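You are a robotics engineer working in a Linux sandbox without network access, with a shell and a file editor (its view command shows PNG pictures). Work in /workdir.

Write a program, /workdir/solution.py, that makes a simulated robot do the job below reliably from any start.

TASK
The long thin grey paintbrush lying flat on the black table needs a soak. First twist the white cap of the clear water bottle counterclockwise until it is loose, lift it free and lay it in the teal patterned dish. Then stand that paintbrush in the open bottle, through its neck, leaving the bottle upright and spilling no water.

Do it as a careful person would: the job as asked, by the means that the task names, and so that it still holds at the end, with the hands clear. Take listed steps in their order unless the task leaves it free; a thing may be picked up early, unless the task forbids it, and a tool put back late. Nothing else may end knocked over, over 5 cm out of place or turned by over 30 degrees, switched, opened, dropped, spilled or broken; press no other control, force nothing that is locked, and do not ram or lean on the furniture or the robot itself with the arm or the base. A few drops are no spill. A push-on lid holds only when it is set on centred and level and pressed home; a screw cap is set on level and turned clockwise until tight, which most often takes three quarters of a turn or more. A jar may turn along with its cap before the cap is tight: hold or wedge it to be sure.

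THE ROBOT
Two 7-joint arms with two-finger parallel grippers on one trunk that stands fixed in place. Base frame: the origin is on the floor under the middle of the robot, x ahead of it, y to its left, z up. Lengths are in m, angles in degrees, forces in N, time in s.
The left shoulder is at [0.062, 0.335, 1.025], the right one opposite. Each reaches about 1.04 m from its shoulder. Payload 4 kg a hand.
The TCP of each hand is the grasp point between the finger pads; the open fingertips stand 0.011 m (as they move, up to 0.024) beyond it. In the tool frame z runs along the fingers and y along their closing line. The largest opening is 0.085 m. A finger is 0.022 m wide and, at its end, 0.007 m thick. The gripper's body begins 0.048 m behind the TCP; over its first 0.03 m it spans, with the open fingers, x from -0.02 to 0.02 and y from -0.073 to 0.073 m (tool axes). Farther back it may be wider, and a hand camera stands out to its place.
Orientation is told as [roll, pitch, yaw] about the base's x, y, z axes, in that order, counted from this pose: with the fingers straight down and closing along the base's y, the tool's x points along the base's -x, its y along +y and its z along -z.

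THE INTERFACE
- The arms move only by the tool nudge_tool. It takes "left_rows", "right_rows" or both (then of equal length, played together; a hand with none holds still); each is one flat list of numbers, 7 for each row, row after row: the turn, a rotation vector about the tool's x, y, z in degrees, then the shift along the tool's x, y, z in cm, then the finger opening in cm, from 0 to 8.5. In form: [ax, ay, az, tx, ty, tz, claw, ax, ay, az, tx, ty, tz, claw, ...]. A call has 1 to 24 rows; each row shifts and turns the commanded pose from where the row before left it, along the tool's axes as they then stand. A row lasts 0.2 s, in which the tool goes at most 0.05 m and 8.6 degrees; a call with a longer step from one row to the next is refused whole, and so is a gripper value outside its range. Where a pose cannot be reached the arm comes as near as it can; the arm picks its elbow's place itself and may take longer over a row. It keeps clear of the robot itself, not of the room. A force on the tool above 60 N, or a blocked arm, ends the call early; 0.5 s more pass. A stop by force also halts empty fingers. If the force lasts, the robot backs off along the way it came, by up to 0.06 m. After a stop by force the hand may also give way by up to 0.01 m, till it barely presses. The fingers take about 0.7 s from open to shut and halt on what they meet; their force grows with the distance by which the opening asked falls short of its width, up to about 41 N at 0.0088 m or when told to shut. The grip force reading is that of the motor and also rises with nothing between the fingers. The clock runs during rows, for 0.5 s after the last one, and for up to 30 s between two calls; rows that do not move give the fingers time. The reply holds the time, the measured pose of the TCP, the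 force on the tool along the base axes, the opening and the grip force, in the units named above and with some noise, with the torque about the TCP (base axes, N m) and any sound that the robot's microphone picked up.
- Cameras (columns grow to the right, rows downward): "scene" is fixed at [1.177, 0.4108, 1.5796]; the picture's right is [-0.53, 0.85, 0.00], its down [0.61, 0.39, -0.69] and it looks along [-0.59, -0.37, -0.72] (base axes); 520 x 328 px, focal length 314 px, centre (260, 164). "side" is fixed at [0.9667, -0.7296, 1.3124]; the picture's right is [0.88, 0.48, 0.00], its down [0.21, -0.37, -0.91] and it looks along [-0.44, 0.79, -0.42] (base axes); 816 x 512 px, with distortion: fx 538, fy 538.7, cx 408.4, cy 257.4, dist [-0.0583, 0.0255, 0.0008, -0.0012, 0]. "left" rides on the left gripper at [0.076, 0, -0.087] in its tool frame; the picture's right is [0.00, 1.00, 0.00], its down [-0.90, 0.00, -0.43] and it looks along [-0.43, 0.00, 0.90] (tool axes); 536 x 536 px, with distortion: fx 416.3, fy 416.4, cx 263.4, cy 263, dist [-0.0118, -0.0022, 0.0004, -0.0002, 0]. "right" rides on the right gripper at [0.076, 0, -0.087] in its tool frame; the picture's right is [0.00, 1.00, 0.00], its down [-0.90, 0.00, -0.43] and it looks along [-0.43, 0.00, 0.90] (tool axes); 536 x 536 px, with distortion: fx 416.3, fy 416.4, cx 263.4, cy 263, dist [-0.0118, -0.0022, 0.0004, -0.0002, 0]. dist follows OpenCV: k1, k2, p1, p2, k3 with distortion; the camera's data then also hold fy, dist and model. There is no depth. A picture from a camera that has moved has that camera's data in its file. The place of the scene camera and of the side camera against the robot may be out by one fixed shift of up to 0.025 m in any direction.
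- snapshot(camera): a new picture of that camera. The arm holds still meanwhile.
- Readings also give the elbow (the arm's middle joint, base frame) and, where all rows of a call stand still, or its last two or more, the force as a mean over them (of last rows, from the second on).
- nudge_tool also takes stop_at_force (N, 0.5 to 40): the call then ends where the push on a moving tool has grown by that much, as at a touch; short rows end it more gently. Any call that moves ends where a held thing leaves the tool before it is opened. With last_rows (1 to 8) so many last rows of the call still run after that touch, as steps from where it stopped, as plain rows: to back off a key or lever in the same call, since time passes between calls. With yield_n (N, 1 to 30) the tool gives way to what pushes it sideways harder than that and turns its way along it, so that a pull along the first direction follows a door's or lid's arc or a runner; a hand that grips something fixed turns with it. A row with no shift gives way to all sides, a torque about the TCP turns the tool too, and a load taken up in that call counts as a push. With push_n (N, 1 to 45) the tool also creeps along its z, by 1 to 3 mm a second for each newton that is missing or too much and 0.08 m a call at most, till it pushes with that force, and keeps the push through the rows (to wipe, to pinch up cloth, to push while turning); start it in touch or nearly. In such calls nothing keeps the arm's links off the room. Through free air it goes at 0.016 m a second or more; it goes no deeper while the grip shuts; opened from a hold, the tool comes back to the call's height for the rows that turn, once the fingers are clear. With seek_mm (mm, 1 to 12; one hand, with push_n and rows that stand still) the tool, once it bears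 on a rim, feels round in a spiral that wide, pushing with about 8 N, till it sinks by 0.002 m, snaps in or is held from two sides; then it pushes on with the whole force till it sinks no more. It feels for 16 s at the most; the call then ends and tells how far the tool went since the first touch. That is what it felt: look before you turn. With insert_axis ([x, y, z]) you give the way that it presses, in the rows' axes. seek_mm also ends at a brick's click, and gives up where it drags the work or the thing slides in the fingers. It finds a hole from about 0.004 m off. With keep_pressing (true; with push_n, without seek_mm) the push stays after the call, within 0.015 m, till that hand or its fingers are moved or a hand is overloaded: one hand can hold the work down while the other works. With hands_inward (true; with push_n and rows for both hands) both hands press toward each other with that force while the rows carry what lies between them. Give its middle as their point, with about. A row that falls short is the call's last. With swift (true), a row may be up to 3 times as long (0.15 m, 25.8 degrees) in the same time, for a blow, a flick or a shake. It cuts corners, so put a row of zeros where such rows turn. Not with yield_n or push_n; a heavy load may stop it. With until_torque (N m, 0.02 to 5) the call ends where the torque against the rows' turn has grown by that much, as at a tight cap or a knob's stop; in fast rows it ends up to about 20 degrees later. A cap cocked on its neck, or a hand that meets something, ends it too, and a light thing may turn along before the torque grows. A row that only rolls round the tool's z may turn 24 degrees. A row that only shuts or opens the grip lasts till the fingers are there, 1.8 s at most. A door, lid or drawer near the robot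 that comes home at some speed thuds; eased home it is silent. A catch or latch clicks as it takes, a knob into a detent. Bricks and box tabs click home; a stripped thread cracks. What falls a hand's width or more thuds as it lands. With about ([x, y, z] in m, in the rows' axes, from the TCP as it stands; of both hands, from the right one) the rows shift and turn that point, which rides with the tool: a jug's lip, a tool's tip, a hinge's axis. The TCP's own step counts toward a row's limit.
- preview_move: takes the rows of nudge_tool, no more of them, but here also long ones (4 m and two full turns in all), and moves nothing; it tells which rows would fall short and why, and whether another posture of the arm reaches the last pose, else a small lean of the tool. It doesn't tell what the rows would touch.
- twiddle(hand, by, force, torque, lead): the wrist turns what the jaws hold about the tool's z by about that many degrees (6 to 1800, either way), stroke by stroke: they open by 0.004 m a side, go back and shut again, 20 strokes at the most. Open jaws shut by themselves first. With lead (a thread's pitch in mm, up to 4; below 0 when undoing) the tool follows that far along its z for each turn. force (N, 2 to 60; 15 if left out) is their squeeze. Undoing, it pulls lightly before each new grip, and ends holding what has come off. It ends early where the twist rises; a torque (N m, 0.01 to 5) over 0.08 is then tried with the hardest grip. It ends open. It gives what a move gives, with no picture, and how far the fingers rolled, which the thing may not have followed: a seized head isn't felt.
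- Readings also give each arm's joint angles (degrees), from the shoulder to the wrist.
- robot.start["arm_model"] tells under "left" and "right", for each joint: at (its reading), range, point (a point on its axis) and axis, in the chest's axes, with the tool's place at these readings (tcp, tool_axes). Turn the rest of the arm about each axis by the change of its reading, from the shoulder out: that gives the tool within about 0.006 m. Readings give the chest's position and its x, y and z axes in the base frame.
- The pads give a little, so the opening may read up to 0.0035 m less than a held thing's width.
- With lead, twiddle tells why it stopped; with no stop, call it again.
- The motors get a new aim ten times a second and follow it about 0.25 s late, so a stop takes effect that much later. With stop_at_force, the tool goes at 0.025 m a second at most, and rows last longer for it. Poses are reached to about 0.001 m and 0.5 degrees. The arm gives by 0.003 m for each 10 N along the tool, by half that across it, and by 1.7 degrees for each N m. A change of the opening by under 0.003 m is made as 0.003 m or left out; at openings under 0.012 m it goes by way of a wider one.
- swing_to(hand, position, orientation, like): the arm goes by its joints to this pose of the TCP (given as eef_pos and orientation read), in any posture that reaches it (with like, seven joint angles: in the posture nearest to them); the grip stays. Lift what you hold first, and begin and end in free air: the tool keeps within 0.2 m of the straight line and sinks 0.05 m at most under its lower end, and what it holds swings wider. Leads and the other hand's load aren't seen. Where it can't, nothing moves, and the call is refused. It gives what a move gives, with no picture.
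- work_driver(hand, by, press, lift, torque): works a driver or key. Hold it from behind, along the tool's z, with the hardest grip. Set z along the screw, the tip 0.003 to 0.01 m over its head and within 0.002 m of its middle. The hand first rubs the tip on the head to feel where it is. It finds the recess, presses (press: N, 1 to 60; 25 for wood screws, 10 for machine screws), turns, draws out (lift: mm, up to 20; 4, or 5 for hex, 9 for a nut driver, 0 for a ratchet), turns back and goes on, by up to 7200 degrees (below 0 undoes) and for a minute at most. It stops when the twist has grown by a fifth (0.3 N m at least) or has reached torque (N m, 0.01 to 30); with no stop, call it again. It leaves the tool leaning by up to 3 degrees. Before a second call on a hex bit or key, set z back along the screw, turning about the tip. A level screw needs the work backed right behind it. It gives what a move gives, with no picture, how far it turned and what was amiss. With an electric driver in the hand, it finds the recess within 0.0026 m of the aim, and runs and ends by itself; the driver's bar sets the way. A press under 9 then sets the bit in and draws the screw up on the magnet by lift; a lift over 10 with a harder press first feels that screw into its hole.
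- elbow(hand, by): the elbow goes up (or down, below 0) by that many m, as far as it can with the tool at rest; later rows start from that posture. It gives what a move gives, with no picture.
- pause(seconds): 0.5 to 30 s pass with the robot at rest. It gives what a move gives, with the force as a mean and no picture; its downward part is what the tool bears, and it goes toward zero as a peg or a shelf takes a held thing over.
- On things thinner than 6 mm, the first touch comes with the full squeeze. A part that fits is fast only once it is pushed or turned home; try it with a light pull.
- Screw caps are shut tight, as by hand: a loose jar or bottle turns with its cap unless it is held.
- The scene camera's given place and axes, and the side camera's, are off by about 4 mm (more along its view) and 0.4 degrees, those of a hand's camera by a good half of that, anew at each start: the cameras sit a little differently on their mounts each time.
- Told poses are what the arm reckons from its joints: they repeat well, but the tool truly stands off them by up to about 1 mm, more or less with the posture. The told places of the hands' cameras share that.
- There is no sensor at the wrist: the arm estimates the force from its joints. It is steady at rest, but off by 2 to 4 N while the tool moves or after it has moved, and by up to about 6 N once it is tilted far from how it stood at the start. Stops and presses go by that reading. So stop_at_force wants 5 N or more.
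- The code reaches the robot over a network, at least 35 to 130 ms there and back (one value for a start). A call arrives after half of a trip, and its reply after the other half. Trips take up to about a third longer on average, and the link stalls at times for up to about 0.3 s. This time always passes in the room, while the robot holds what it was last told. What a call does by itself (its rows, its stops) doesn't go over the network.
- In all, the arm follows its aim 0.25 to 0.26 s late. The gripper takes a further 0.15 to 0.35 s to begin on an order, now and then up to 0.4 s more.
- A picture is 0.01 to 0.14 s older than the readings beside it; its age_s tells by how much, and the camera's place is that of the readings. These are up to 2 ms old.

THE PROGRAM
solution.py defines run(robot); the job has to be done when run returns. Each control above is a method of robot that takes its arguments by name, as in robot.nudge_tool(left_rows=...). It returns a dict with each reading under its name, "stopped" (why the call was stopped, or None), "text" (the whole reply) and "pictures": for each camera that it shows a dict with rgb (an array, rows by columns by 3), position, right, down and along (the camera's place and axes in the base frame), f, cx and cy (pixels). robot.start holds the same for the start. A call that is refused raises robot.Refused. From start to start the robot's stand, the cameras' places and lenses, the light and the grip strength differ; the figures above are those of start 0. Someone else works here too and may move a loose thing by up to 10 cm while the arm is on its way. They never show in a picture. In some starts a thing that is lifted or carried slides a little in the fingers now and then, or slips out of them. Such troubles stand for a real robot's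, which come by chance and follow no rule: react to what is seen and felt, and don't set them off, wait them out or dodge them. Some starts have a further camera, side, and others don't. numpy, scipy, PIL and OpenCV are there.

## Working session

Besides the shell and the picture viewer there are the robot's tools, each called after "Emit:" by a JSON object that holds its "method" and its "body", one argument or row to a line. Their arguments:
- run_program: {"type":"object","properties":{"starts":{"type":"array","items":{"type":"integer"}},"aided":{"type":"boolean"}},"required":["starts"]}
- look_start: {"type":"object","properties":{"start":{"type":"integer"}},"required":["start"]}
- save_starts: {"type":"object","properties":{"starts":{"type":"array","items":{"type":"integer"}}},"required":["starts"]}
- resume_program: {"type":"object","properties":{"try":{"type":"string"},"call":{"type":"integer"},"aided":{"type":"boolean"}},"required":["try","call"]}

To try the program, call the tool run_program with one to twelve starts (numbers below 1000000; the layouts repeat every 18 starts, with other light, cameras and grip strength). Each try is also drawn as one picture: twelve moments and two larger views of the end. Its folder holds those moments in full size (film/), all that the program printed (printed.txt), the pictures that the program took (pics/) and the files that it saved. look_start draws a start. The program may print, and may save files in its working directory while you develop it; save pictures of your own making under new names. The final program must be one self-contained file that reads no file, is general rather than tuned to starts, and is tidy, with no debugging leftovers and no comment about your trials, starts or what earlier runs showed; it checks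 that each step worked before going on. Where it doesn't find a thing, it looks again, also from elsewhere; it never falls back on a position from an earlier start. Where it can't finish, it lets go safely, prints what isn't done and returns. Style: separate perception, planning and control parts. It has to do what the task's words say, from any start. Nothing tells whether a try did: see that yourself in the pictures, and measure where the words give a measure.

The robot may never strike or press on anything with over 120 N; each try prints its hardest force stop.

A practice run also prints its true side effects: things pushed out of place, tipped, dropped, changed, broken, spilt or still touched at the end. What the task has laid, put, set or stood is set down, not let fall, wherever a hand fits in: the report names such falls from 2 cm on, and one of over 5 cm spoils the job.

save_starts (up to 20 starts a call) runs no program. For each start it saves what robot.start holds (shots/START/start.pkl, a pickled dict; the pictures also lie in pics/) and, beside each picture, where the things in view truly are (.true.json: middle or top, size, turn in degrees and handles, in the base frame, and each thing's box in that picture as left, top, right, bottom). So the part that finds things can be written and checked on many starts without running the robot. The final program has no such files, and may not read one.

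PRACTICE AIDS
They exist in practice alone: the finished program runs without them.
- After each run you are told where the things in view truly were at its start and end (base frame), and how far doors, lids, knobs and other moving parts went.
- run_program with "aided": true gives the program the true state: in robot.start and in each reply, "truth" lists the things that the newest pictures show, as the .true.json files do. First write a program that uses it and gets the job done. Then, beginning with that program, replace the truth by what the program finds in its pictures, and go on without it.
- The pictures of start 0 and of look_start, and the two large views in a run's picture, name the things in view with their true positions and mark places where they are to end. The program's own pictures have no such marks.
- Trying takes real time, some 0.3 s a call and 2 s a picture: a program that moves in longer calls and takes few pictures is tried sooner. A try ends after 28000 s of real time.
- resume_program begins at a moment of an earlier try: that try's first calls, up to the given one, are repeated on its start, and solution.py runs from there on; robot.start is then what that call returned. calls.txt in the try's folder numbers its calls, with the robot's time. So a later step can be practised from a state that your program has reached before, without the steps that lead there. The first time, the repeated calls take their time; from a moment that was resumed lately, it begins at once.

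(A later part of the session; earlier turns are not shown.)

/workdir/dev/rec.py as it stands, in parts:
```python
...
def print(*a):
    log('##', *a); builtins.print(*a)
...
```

View /tmp/m.png

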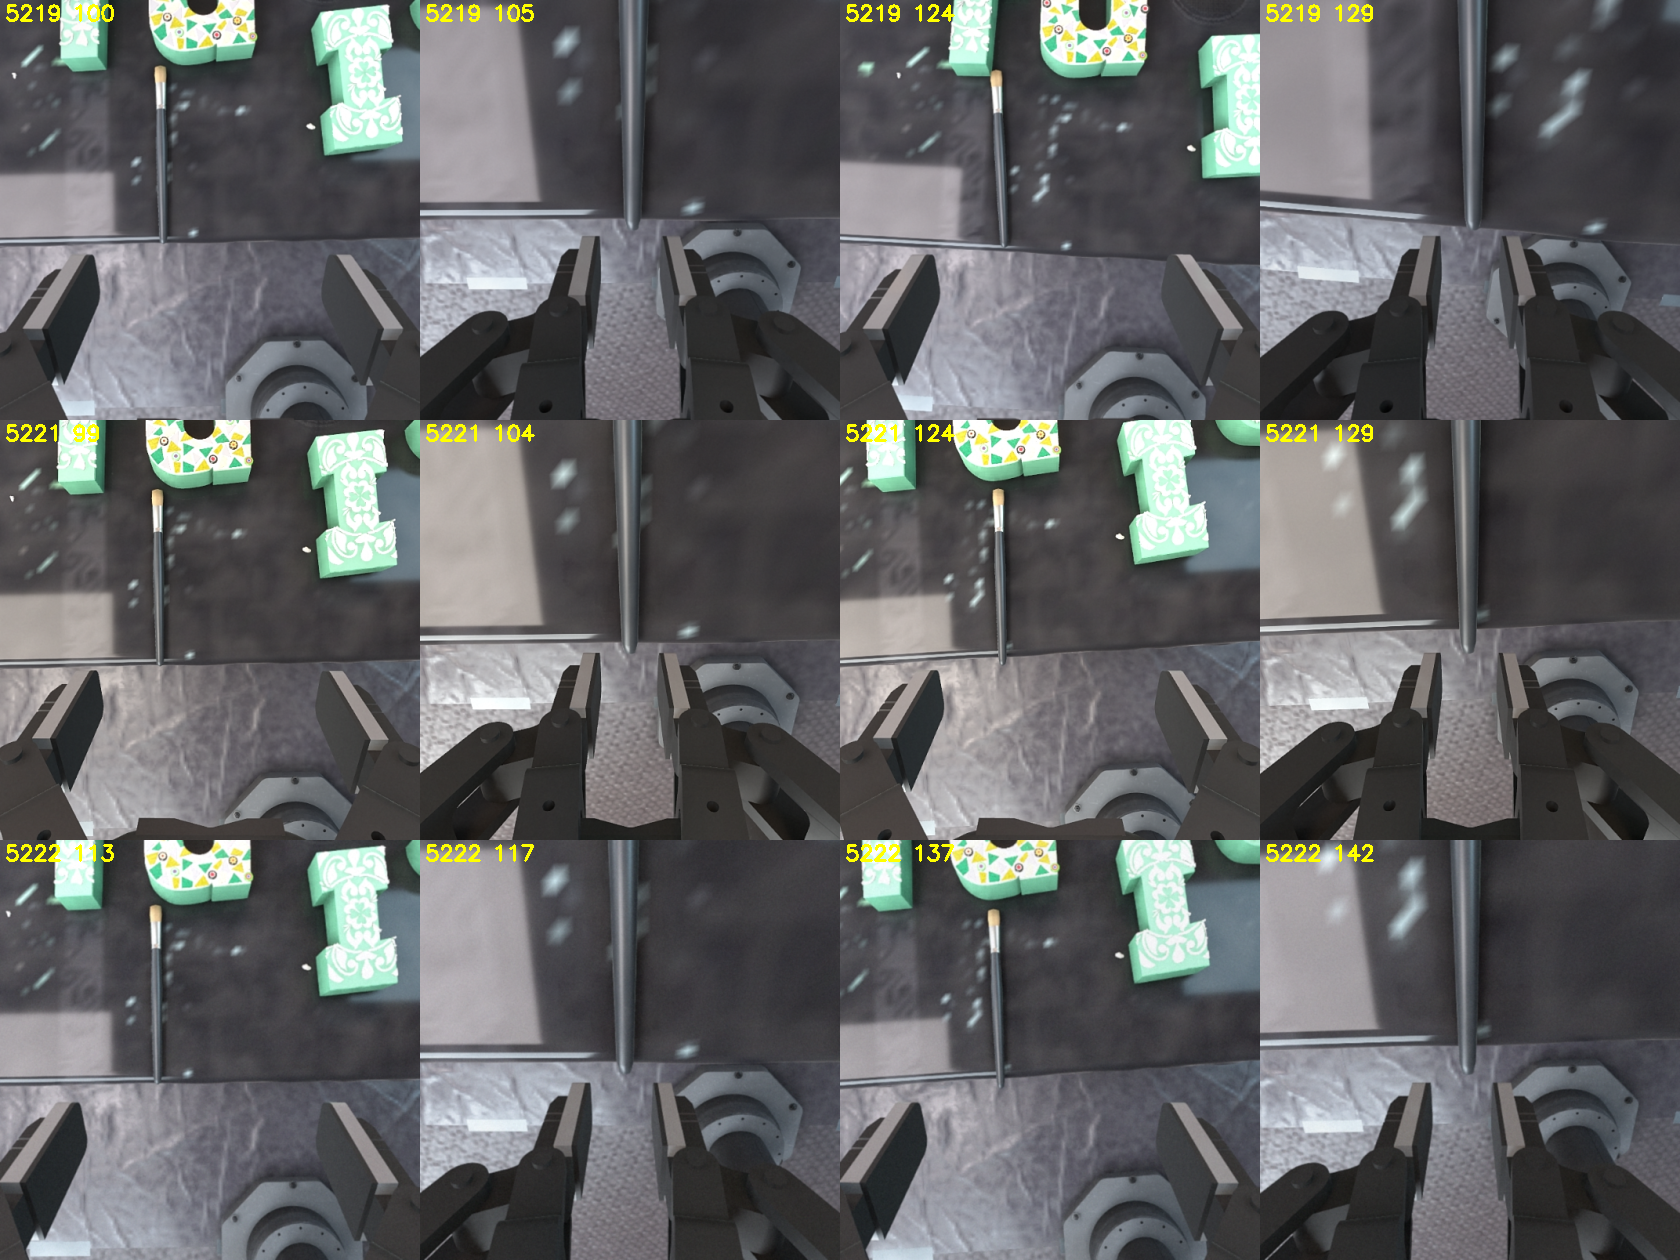

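View /workdir/runs/039_start5222/film.png

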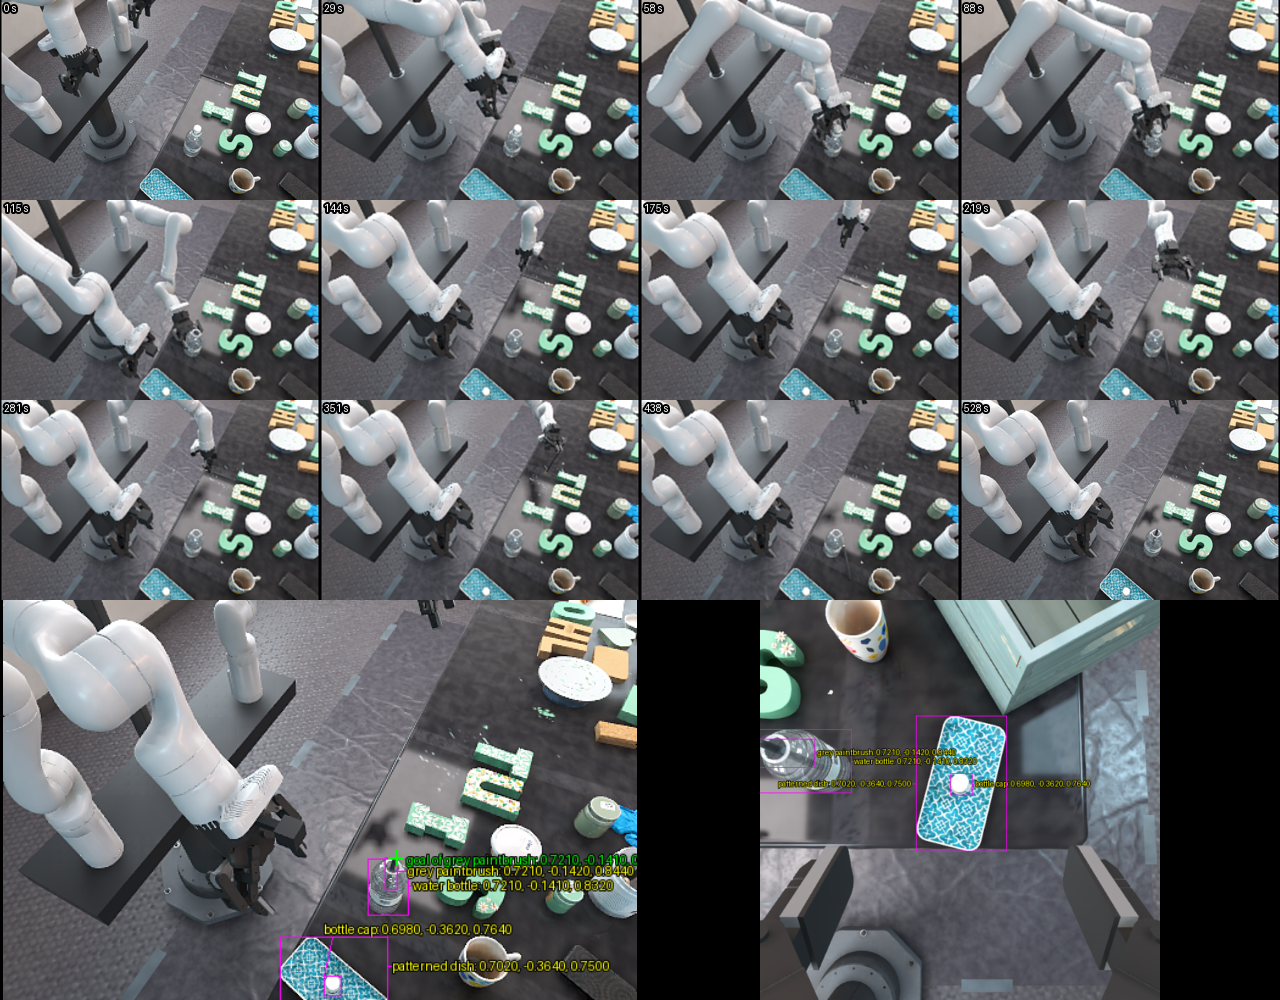

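```bash
cd /workdir/runs; for r in 008 013 020 032 033 034 035 036 038 039; do echo -n "$r: "; for f in ${r}_start*/printed.txt; do grep "^Trouble" $f | head -1 | grep -q "has not got the brush" && echo -n "$(dirname $f) "; done; echo; done
for s in 5219 5221 5222 5220; do echo $s; awk '$1>=78 && $1<=104' 039_start$s/calls.txt | tr '\n' ';'; echo; done; diff <(sed -n '/def grip_brush/,/def carry_brush/p' ../dev/good_035.py) <(sed -n '/def grip_brush/,/def carry_brush/p' ../solution.py)
```

```text
008: 
013: 
020: 
032: 032_start48 
033: 
034: 
035: 035_start3104 
036: 036_start2006 036_start3109 
038: 038_start4005 
039: 039_start5219 039_start5221 039_start5222 
5219
78 137.4 s snapshot;79 139.4 s nudge_tool;80 139.4 s snapshot;81 141.3 s nudge_tool;82 142.8 s nudge_tool;83 145.2 s nudge_tool;84 145.2 s snapshot;85 149.6 s nudge_tool;86 150.4 s nudge_tool;87 152.1 s nudge_tool;88 153.9 s nudge_tool;89 154.7 s nudge_tool;90 157.8 s nudge_tool;91 159.3 s nudge_tool;92 161.2 s nudge_tool;93 163.9 s nudge_tool;94 164.0 s snapshot;95 166.0 s nudge_tool;96 167.7 s nudge_tool;97 167.8 s snapshot;98 170.9 s nudge_tool;99 170.9 s snapshot;100 172.2 s nudge_tool;101 172.2 s snapshot;102 174.0 s nudge_tool;103 175.6 s nudge_tool;104 177.9 s nudge_tool;
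5221
78 142.0 s snapshot;79 144.2 s nudge_tool;80 144.2 s snapshot;81 146.1 s nudge_tool;82 148.0 s nudge_tool;83 150.6 s nudge_tool;84 150.6 s snapshot;85 154.7 s nudge_tool;86 155.4 s nudge_tool;87 156.8 s nudge_tool;88 158.2 s nudge_tool;89 158.9 s nudge_tool;90 161.9 s nudge_tool;91 163.7 s nudge_tool;92 165.2 s nudge_tool;93 167.4 s nudge_tool;94 167.5 s snapshot;95 169.9 s nudge_tool;96 171.4 s nudge_tool;97 171.5 s snapshot;98 174.6 s nudge_tool;99 174.6 s snapshot;100 176.6 s nudge_tool;101 176.7 s snapshot;102 179.2 s nudge_tool;103 181.5 s nudge_tool;104 183.9 s nudge_tool;
5222
78 136.6 s snapshot;79 137.8 s nudge_tool;80 137.9 s snapshot;81 139.7 s nudge_tool;82 141.3 s nudge_tool;83 143.7 s nudge_tool;84 143.7 s snapshot;85 146.2 s nudge_tool;86 147.7 s nudge_tool;87 150.2 s nudge_tool;88 150.3 s snapshot;89 153.2 s nudge_tool;90 153.2 s snapshot;91 155.2 s nudge_tool;92 155.3 s snapshot;93 157.1 s nudge_tool;94 158.4 s nudge_tool;95 161.0 s nudge_tool;96 161.0 s snapshot;97 165.6 s nudge_tool;98 166.4 s nudge_tool;99 167.8 s nudge_tool;100 169.6 s nudge_tool;101 170.3 s nudge_tool;102 173.3 s nudge_tool;103 174.8 s nudge_tool;104 177.1 s nudge_tool;
5220
78 140.9 s snapshot;79 144.5 s nudge_tool;80 144.6 s snapshot;81 146.7 s nudge_tool;82 146.8 s snapshot;83 149.5 s nudge_tool;84 151.3 s nudge_tool;85 153.8 s nudge_tool;86 153.9 s snapshot;87 158.3 s nudge_tool;88 159.2 s nudge_tool;89 160.6 s nudge_tool;90 166.2 s nudge_tool;91 171.6 s nudge_tool;92 174.8 s nudge_tool;93 175.6 s nudge_tool;94 178.4 s nudge_tool;95 178.6 s snapshot;96 181.6 s nudge_tool;97 181.8 s snapshot;98 183.0 s nudge_tool;99 186.2 s nudge_tool;100 186.3 s snapshot;101 193.0 s nudge_tool;102 194.4 s nudge_tool;103 196.5 s nudge_tool;104 197.3 s nudge_tool;
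2,8c2,9
<         """Feel down to the table and shut the fingers on the handle. A leaning hand gets lower when nearly shut."""
<         spare = 0.006
<         lowest = backed(pose, pose.place[2] - spare)
<         blocked = hand.feel_down(lowest, 2 * spare) > 2 * spare + 0.002
<         if not blocked and abs(pose.axes[2, 1]) > 0.05:
<             hand.open(0.015)
<             hand.feel_down(lowest, spare)
---
>         """Feel down to the table and shut the fingers on the handle while their tips bear lightly on the table."""
>         spare, lean = 0.006, abs(pose.axes[2, 1])
>         short = hand.feel_down(backed(pose, pose.place[2] - spare), 2 * spare)
>         blocked = short > 2 * spare + 0.002
>         if not blocked:
>             if lean > 0.05:
>                 hand.open(0.015)        # a leaning hand gets lower when it is nearly shut
>             hand.rise(-np.clip(short, 0, 0.002 + 0.01 * lean), CREEP)
```

```bash
cd /workdir; cmp solution.py dev/good_038.py && cat > solution.py <<'E'
import numpy as np
def run(robot):
    def show(tag):
        r = robot.snapshot(camera="left")
        b = [t for t in r.get("truth", []) if "brush" in t["name"]]
        print(tag, r["clock"], r["left_eef_pos"], np.round(r["left_force"], 1), [{k: v for k, v in t.items() if k in ("middle", "turn", "turned", "turn_deg")} for t in b])
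    show("hover")
    for i in range(6):
        r = robot.nudge_tool(left_rows=[0, 0, 0, 0, 0, 0.27, 2.4] * 3, stop_at_force=6)
        show(f"down {i} {r['stopped']}")
E
```

```text
(no output)
```

Emit:
{"method": "resume_program", "body": {
  "try": "039_start5221",
  "call": 84,
  "aided": true
}}

```text
start 5221: the program crashed; ended at 151 s after 1 calls; force stops 0; side effects: none; picture: runs/040_start5221/film.png
truly, at the start (base frame, m): water bottle middle [0.77, -0.14, 0.832], turned -90.0 degrees; grey paintbrush middle [0.74, 0.32, 0.746], turned 0.0 degrees; bottle cap middle [0.77, -0.142, 0.934], turned -90.0 degrees
truly, at the end (base frame, m): water bottle middle [0.771, -0.139, 0.832], turned -90.0 degrees; grey paintbrush middle [0.74, 0.32, 0.746], turned 0.0 degrees; mosaic letter middle [0.918, 0.273, 0.755], turned -90.0 degrees; stencilled serif letter middle [0.813, 0.107, 0.755], turned -90.0 degrees; stencilled tee letter middle [0.915, 0.399, 0.755], turned -90.0 degrees; tub lid middle [1.004, 0.111, 0.789], turned -144.0 degrees; filler tub middle [1.004, 0.111, 0.765], turned -144.0 degrees; bottle cap middle [0.759, -0.366, 0.764], turned -109.0 degrees; patterned dish middle [0.752, -0.364, 0.75], turned 166.0 degrees
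Traceback (most recent call last):
  File "solution.py", line 7, in run
    show("hover")
    ~~~~^^^^^^^^^
  File "solution.py", line 6, in show
    print(tag, r["clock"], r["left_eef_pos"], np.round(r["left_force"], 1), [{k: v for k, v in t.items() if k in ("middle", "turn", "turned", "turn_deg")} for t in b])
               ~^^^^^^^^^
KeyError: 'clock'
```

Emit:
{"method": "resume_program", "body": {
  "try": "039_start5219",
  "call": 84,
  "aided": true
}}

```text
start 5219: the program crashed; ended at 145 s after 1 calls; force stops 0; side effects: none; picture: runs/041_start5219/film.png
truly, at the start (base frame, m): water bottle middle [0.72, -0.14, 0.832], turned -90.0 degrees; grey paintbrush middle [0.69, 0.32, 0.746], turned 0.0 degrees; bottle cap middle [0.72, -0.142, 0.934], turned -90.0 degrees
truly, at the end (base frame, m): water bottle middle [0.721, -0.14, 0.832], turned -92.0 degrees; grey paintbrush middle [0.69, 0.32, 0.746], turned 0.0 degrees; mosaic letter middle [0.868, 0.272, 0.755], turned -90.0 degrees; stencilled serif letter middle [0.763, 0.106, 0.755], turned -90.0 degrees; stencilled tee letter middle [0.865, 0.399, 0.755], turned -90.0 degrees; bottle cap middle [0.703, -0.363, 0.764], turned -110.0 degrees; tub lid middle [0.954, 0.11, 0.789], turned -144.0 degrees; filler tub middle [0.954, 0.11, 0.765], turned -144.0 degrees; patterned dish middle [0.702, -0.364, 0.75], turned 166.0 degrees
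Traceback (most recent call last):
  File "solution.py", line 7, in run
    show("hover")
    ~~~~^^^^^^^^^
  File "solution.py", line 6, in show
    print(tag, r["clock"], r["left_eef_pos"], np.round(r["left_force"], 1), [{k: v for k, v in t.items() if k in ("middle", "turn", "turned", "turn_deg")} for t in b])
               ~^^^^^^^^^
KeyError: 'clock'
```

```bash
cd /workdir; cp dev/good_038.py solution.py; md5sum solution.py runs/039_start5224/solution.py
```

```text
9ff537ff7c55f0e133bb2653839e6943  solution.py
9ff537ff7c55f0e133bb2653839e6943  runs/039_start5224/solution.py
```

```bash
cd /workdir; cat > solution.py <<'E'
def run(robot):
    def show(tag):
        r = robot.snapshot(camera="left")
        print(tag, [{k: v for k, v in t.items() if k not in ("size", "box", "name")} for t in r.get("truth", []) if "brush" in t["name"]])
    show("hover")
    for i in range(6):
        r = robot.nudge_tool(left_rows=[0, 0, 0, 0, 0, 0.27, 2.4] * 3, stop_at_force=6)
        show(f"down {i} {r['stopped']} {r.get('left_eef_pos')} {r.get('left_force')}")
E
```

```text
(no output)
```

Emit:
{"method": "resume_program", "body": {
  "try": "039_start5221",
  "call": 84,
  "aided": true
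}}

```text
start 5221: the program ran to its end; ended at 158 s after 13 calls; force stops 0; side effects: none; picture: runs/042_start5221/film.png
truly, at the start (base frame, m): water bottle middle [0.77, -0.14, 0.832], turned -90.0 degrees; grey paintbrush middle [0.74, 0.32, 0.746], turned 0.0 degrees; bottle cap middle [0.77, -0.142, 0.934], turned -90.0 degrees
truly, at the end (base frame, m): water bottle middle [0.771, -0.139, 0.832], turned -90.0 degrees; grey paintbrush middle [0.731, 0.291, 0.746], turned -3.0 degrees; mosaic letter middle [0.918, 0.273, 0.755], turned -90.0 degrees; stencilled serif letter middle [0.813, 0.107, 0.755], turned -90.0 degrees; stencilled tee letter middle [0.915, 0.399, 0.755], turned -90.0 degrees; filler tub middle [1.004, 0.111, 0.765], turned -144.0 degrees; tub lid middle [1.004, 0.111, 0.789], turned -144.0 degrees; bottle cap middle [0.759, -0.366, 0.764], turned -109.0 degrees; patterned dish middle [0.752, -0.364, 0.75], turned 166.0 degrees; daisy letter middle [0.938, -0.026, 0.758], turned -90.0 degrees
hover [{'centre': [0.74, 0.32, 0.746], 'yaw': 0.0, 'tilt': 1, 'foot_top_z': [0.738, 0.754]}]
down 0 None [0.6541, 0.3205, 0.8021] [0.0, 0.3, 1.6] [{'centre': [0.731, 0.291, 0.746], 'yaw': -3.0, 'tilt': 1, 'foot_top_z': [0.738, 0.754]}]
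down 1 None [0.6546, 0.3207, 0.7941] [-1.2, 0.4, 1.5] [{'centre': [0.731, 0.291, 0.746], 'yaw': -3.0, 'tilt': 1, 'foot_top_z': [0.738, 0.754]}]
down 2 None [0.6552, 0.3205, 0.7856] [-0.5, 0.3, 1.0] [{'centre': [0.731, 0.291, 0.746], 'yaw': -3.0, 'tilt': 1, 'foot_top_z': [0.738, 0.754]}]
down 3 None [0.6553, 0.3202, 0.7771] [1.3, -1.1, 2.1] [{'centre': [0.731, 0.291, 0.746], 'yaw': -3.0, 'tilt': 1, 'foot_top_z': [0.738, 0.754]}]
down 4 None [0.6559, 0.3202, 0.7695] [1.2, 1.4, 1.1] [{'centre': [0.731, 0.291, 0.746], 'yaw': -3.0, 'tilt': 1, 'foot_top_z': [0.738, 0.754]}]
down 5 stopped in row 3 (left hand): the force on the tool changed by as much as was asked; the commanded pose now lies on the row's line, as far along as the tool got [0.656, 0.3204, 0.7664] [0.0, 0.3, 1.0] [{'centre': [0.731, 0.291, 0.746], 'yaw': -3.0, 'tilt': 1, 'foot_top_z': [0.738, 0.754]}]
```

Emit:
{"method": "resume_program", "body": {
  "try": "039_start5219",
  "call": 84,
  "aided": true
}}

```text
start 5219: the program ran to its end; ended at 154 s after 13 calls; force stops 0; side effects: none; picture: runs/043_start5219/film.png
truly, at the start (base frame, m): water bottle middle [0.72, -0.14, 0.832], turned -90.0 degrees; grey paintbrush middle [0.69, 0.32, 0.746], turned 0.0 degrees; bottle cap middle [0.72, -0.142, 0.934], turned -90.0 degrees
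truly, at the end (base frame, m): water bottle middle [0.721, -0.14, 0.832], turned -92.0 degrees; grey paintbrush middle [0.695, 0.366, 0.746], turned 6.0 degrees; mosaic letter middle [0.868, 0.272, 0.755], turned -90.0 degrees; stencilled serif letter middle [0.763, 0.106, 0.755], turned -90.0 degrees; stencilled tee letter middle [0.865, 0.399, 0.755], turned -90.0 degrees; bottle cap middle [0.703, -0.363, 0.764], turned -110.0 degrees; filler tub middle [0.954, 0.11, 0.765], turned -144.0 degrees; tub lid middle [0.954, 0.11, 0.789], turned -144.0 degrees; patterned dish middle [0.702, -0.364, 0.75], turned 166.0 degrees; daisy letter middle [0.888, -0.026, 0.758], turned -90.0 degrees
hover [{'centre': [0.69, 0.32, 0.746], 'yaw': 0.0, 'tilt': 1, 'foot_top_z': [0.738, 0.754]}]
down 0 None [0.602, 0.3213, 0.8045] [-0.7, 1.0, 0.5] [{'centre': [0.695, 0.366, 0.746], 'yaw': 6.0, 'tilt': 1, 'foot_top_z': [0.738, 0.754]}]
down 1 None [0.6024, 0.3217, 0.7965] [0.7, -0.2, -0.1] [{'centre': [0.695, 0.366, 0.746], 'yaw': 6.0, 'tilt': 1, 'foot_top_z': [0.738, 0.754]}]
down 2 None [0.6027, 0.3214, 0.7882] [-0.6, 0.7, -0.3] [{'centre': [0.695, 0.366, 0.746], 'yaw': 6.0, 'tilt': 1, 'foot_top_z': [0.738, 0.754]}]
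down 3 None [0.6029, 0.3216, 0.7797] [-0.7, 1.0, -0.2] [{'centre': [0.695, 0.366, 0.746], 'yaw': 6.0, 'tilt': 1, 'foot_top_z': [0.738, 0.754]}]
down 4 None [0.6031, 0.3218, 0.7718] [0.1, 0.8, -0.1] [{'centre': [0.695, 0.366, 0.746], 'yaw': 6.0, 'tilt': 1, 'foot_top_z': [0.738, 0.754]}]
down 5 None [0.6035, 0.3208, 0.7643] [-0.7, 1.5, 1.4] [{'centre': [0.695, 0.366, 0.746], 'yaw': 6.0, 'tilt': 1, 'foot_top_z': [0.738, 0.754]}]
```

```bash
cd /workdir; cp dev/good_038.py solution.py; md5sum solution.py runs/039_start5224/solution.py
```

```text
9ff537ff7c55f0e133bb2653839e6943  solution.py
9ff537ff7c55f0e133bb2653839e6943  runs/039_start5224/solution.py
```

```bash
cd /workdir; for d in runs/038_start* runs/039_start*; do cmp -s solution.py $d/solution.py || echo DIFFERS $d; done; python3 -m py_compile solution.py && echo compiles; rm -rf __pycache__
echo done: $(grep -l "^Done" runs/03[89]_start*/printed.txt | wc -l); cat runs/03[89]_start*/printed.txt | sort | uniq -c
for s in 038_start4001 038_start4002 038_start4005 039_start5217 039_start5222; do echo $s slips $(grep -c slipped runs/$s/printed.txt) left pictures $(ls runs/$s/pics | grep -c "left.png"); done; ls runs/039_start5224/pics | grep -c left.png
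```

```text
compiles
done: 24
     24 Done: the cap lies in the dish and the brush stands in the bottle.
      4 Trouble: the left hand has not got the brush.
      9 Trouble: what the left hand held has slipped out.
038_start4001 slips 3 left pictures 19
038_start4002 slips 1 left pictures 11
038_start4005 slips 1 left pictures 19
039_start5217 slips 1 left pictures 11
039_start5222 slips 3 left pictures 40
7
```

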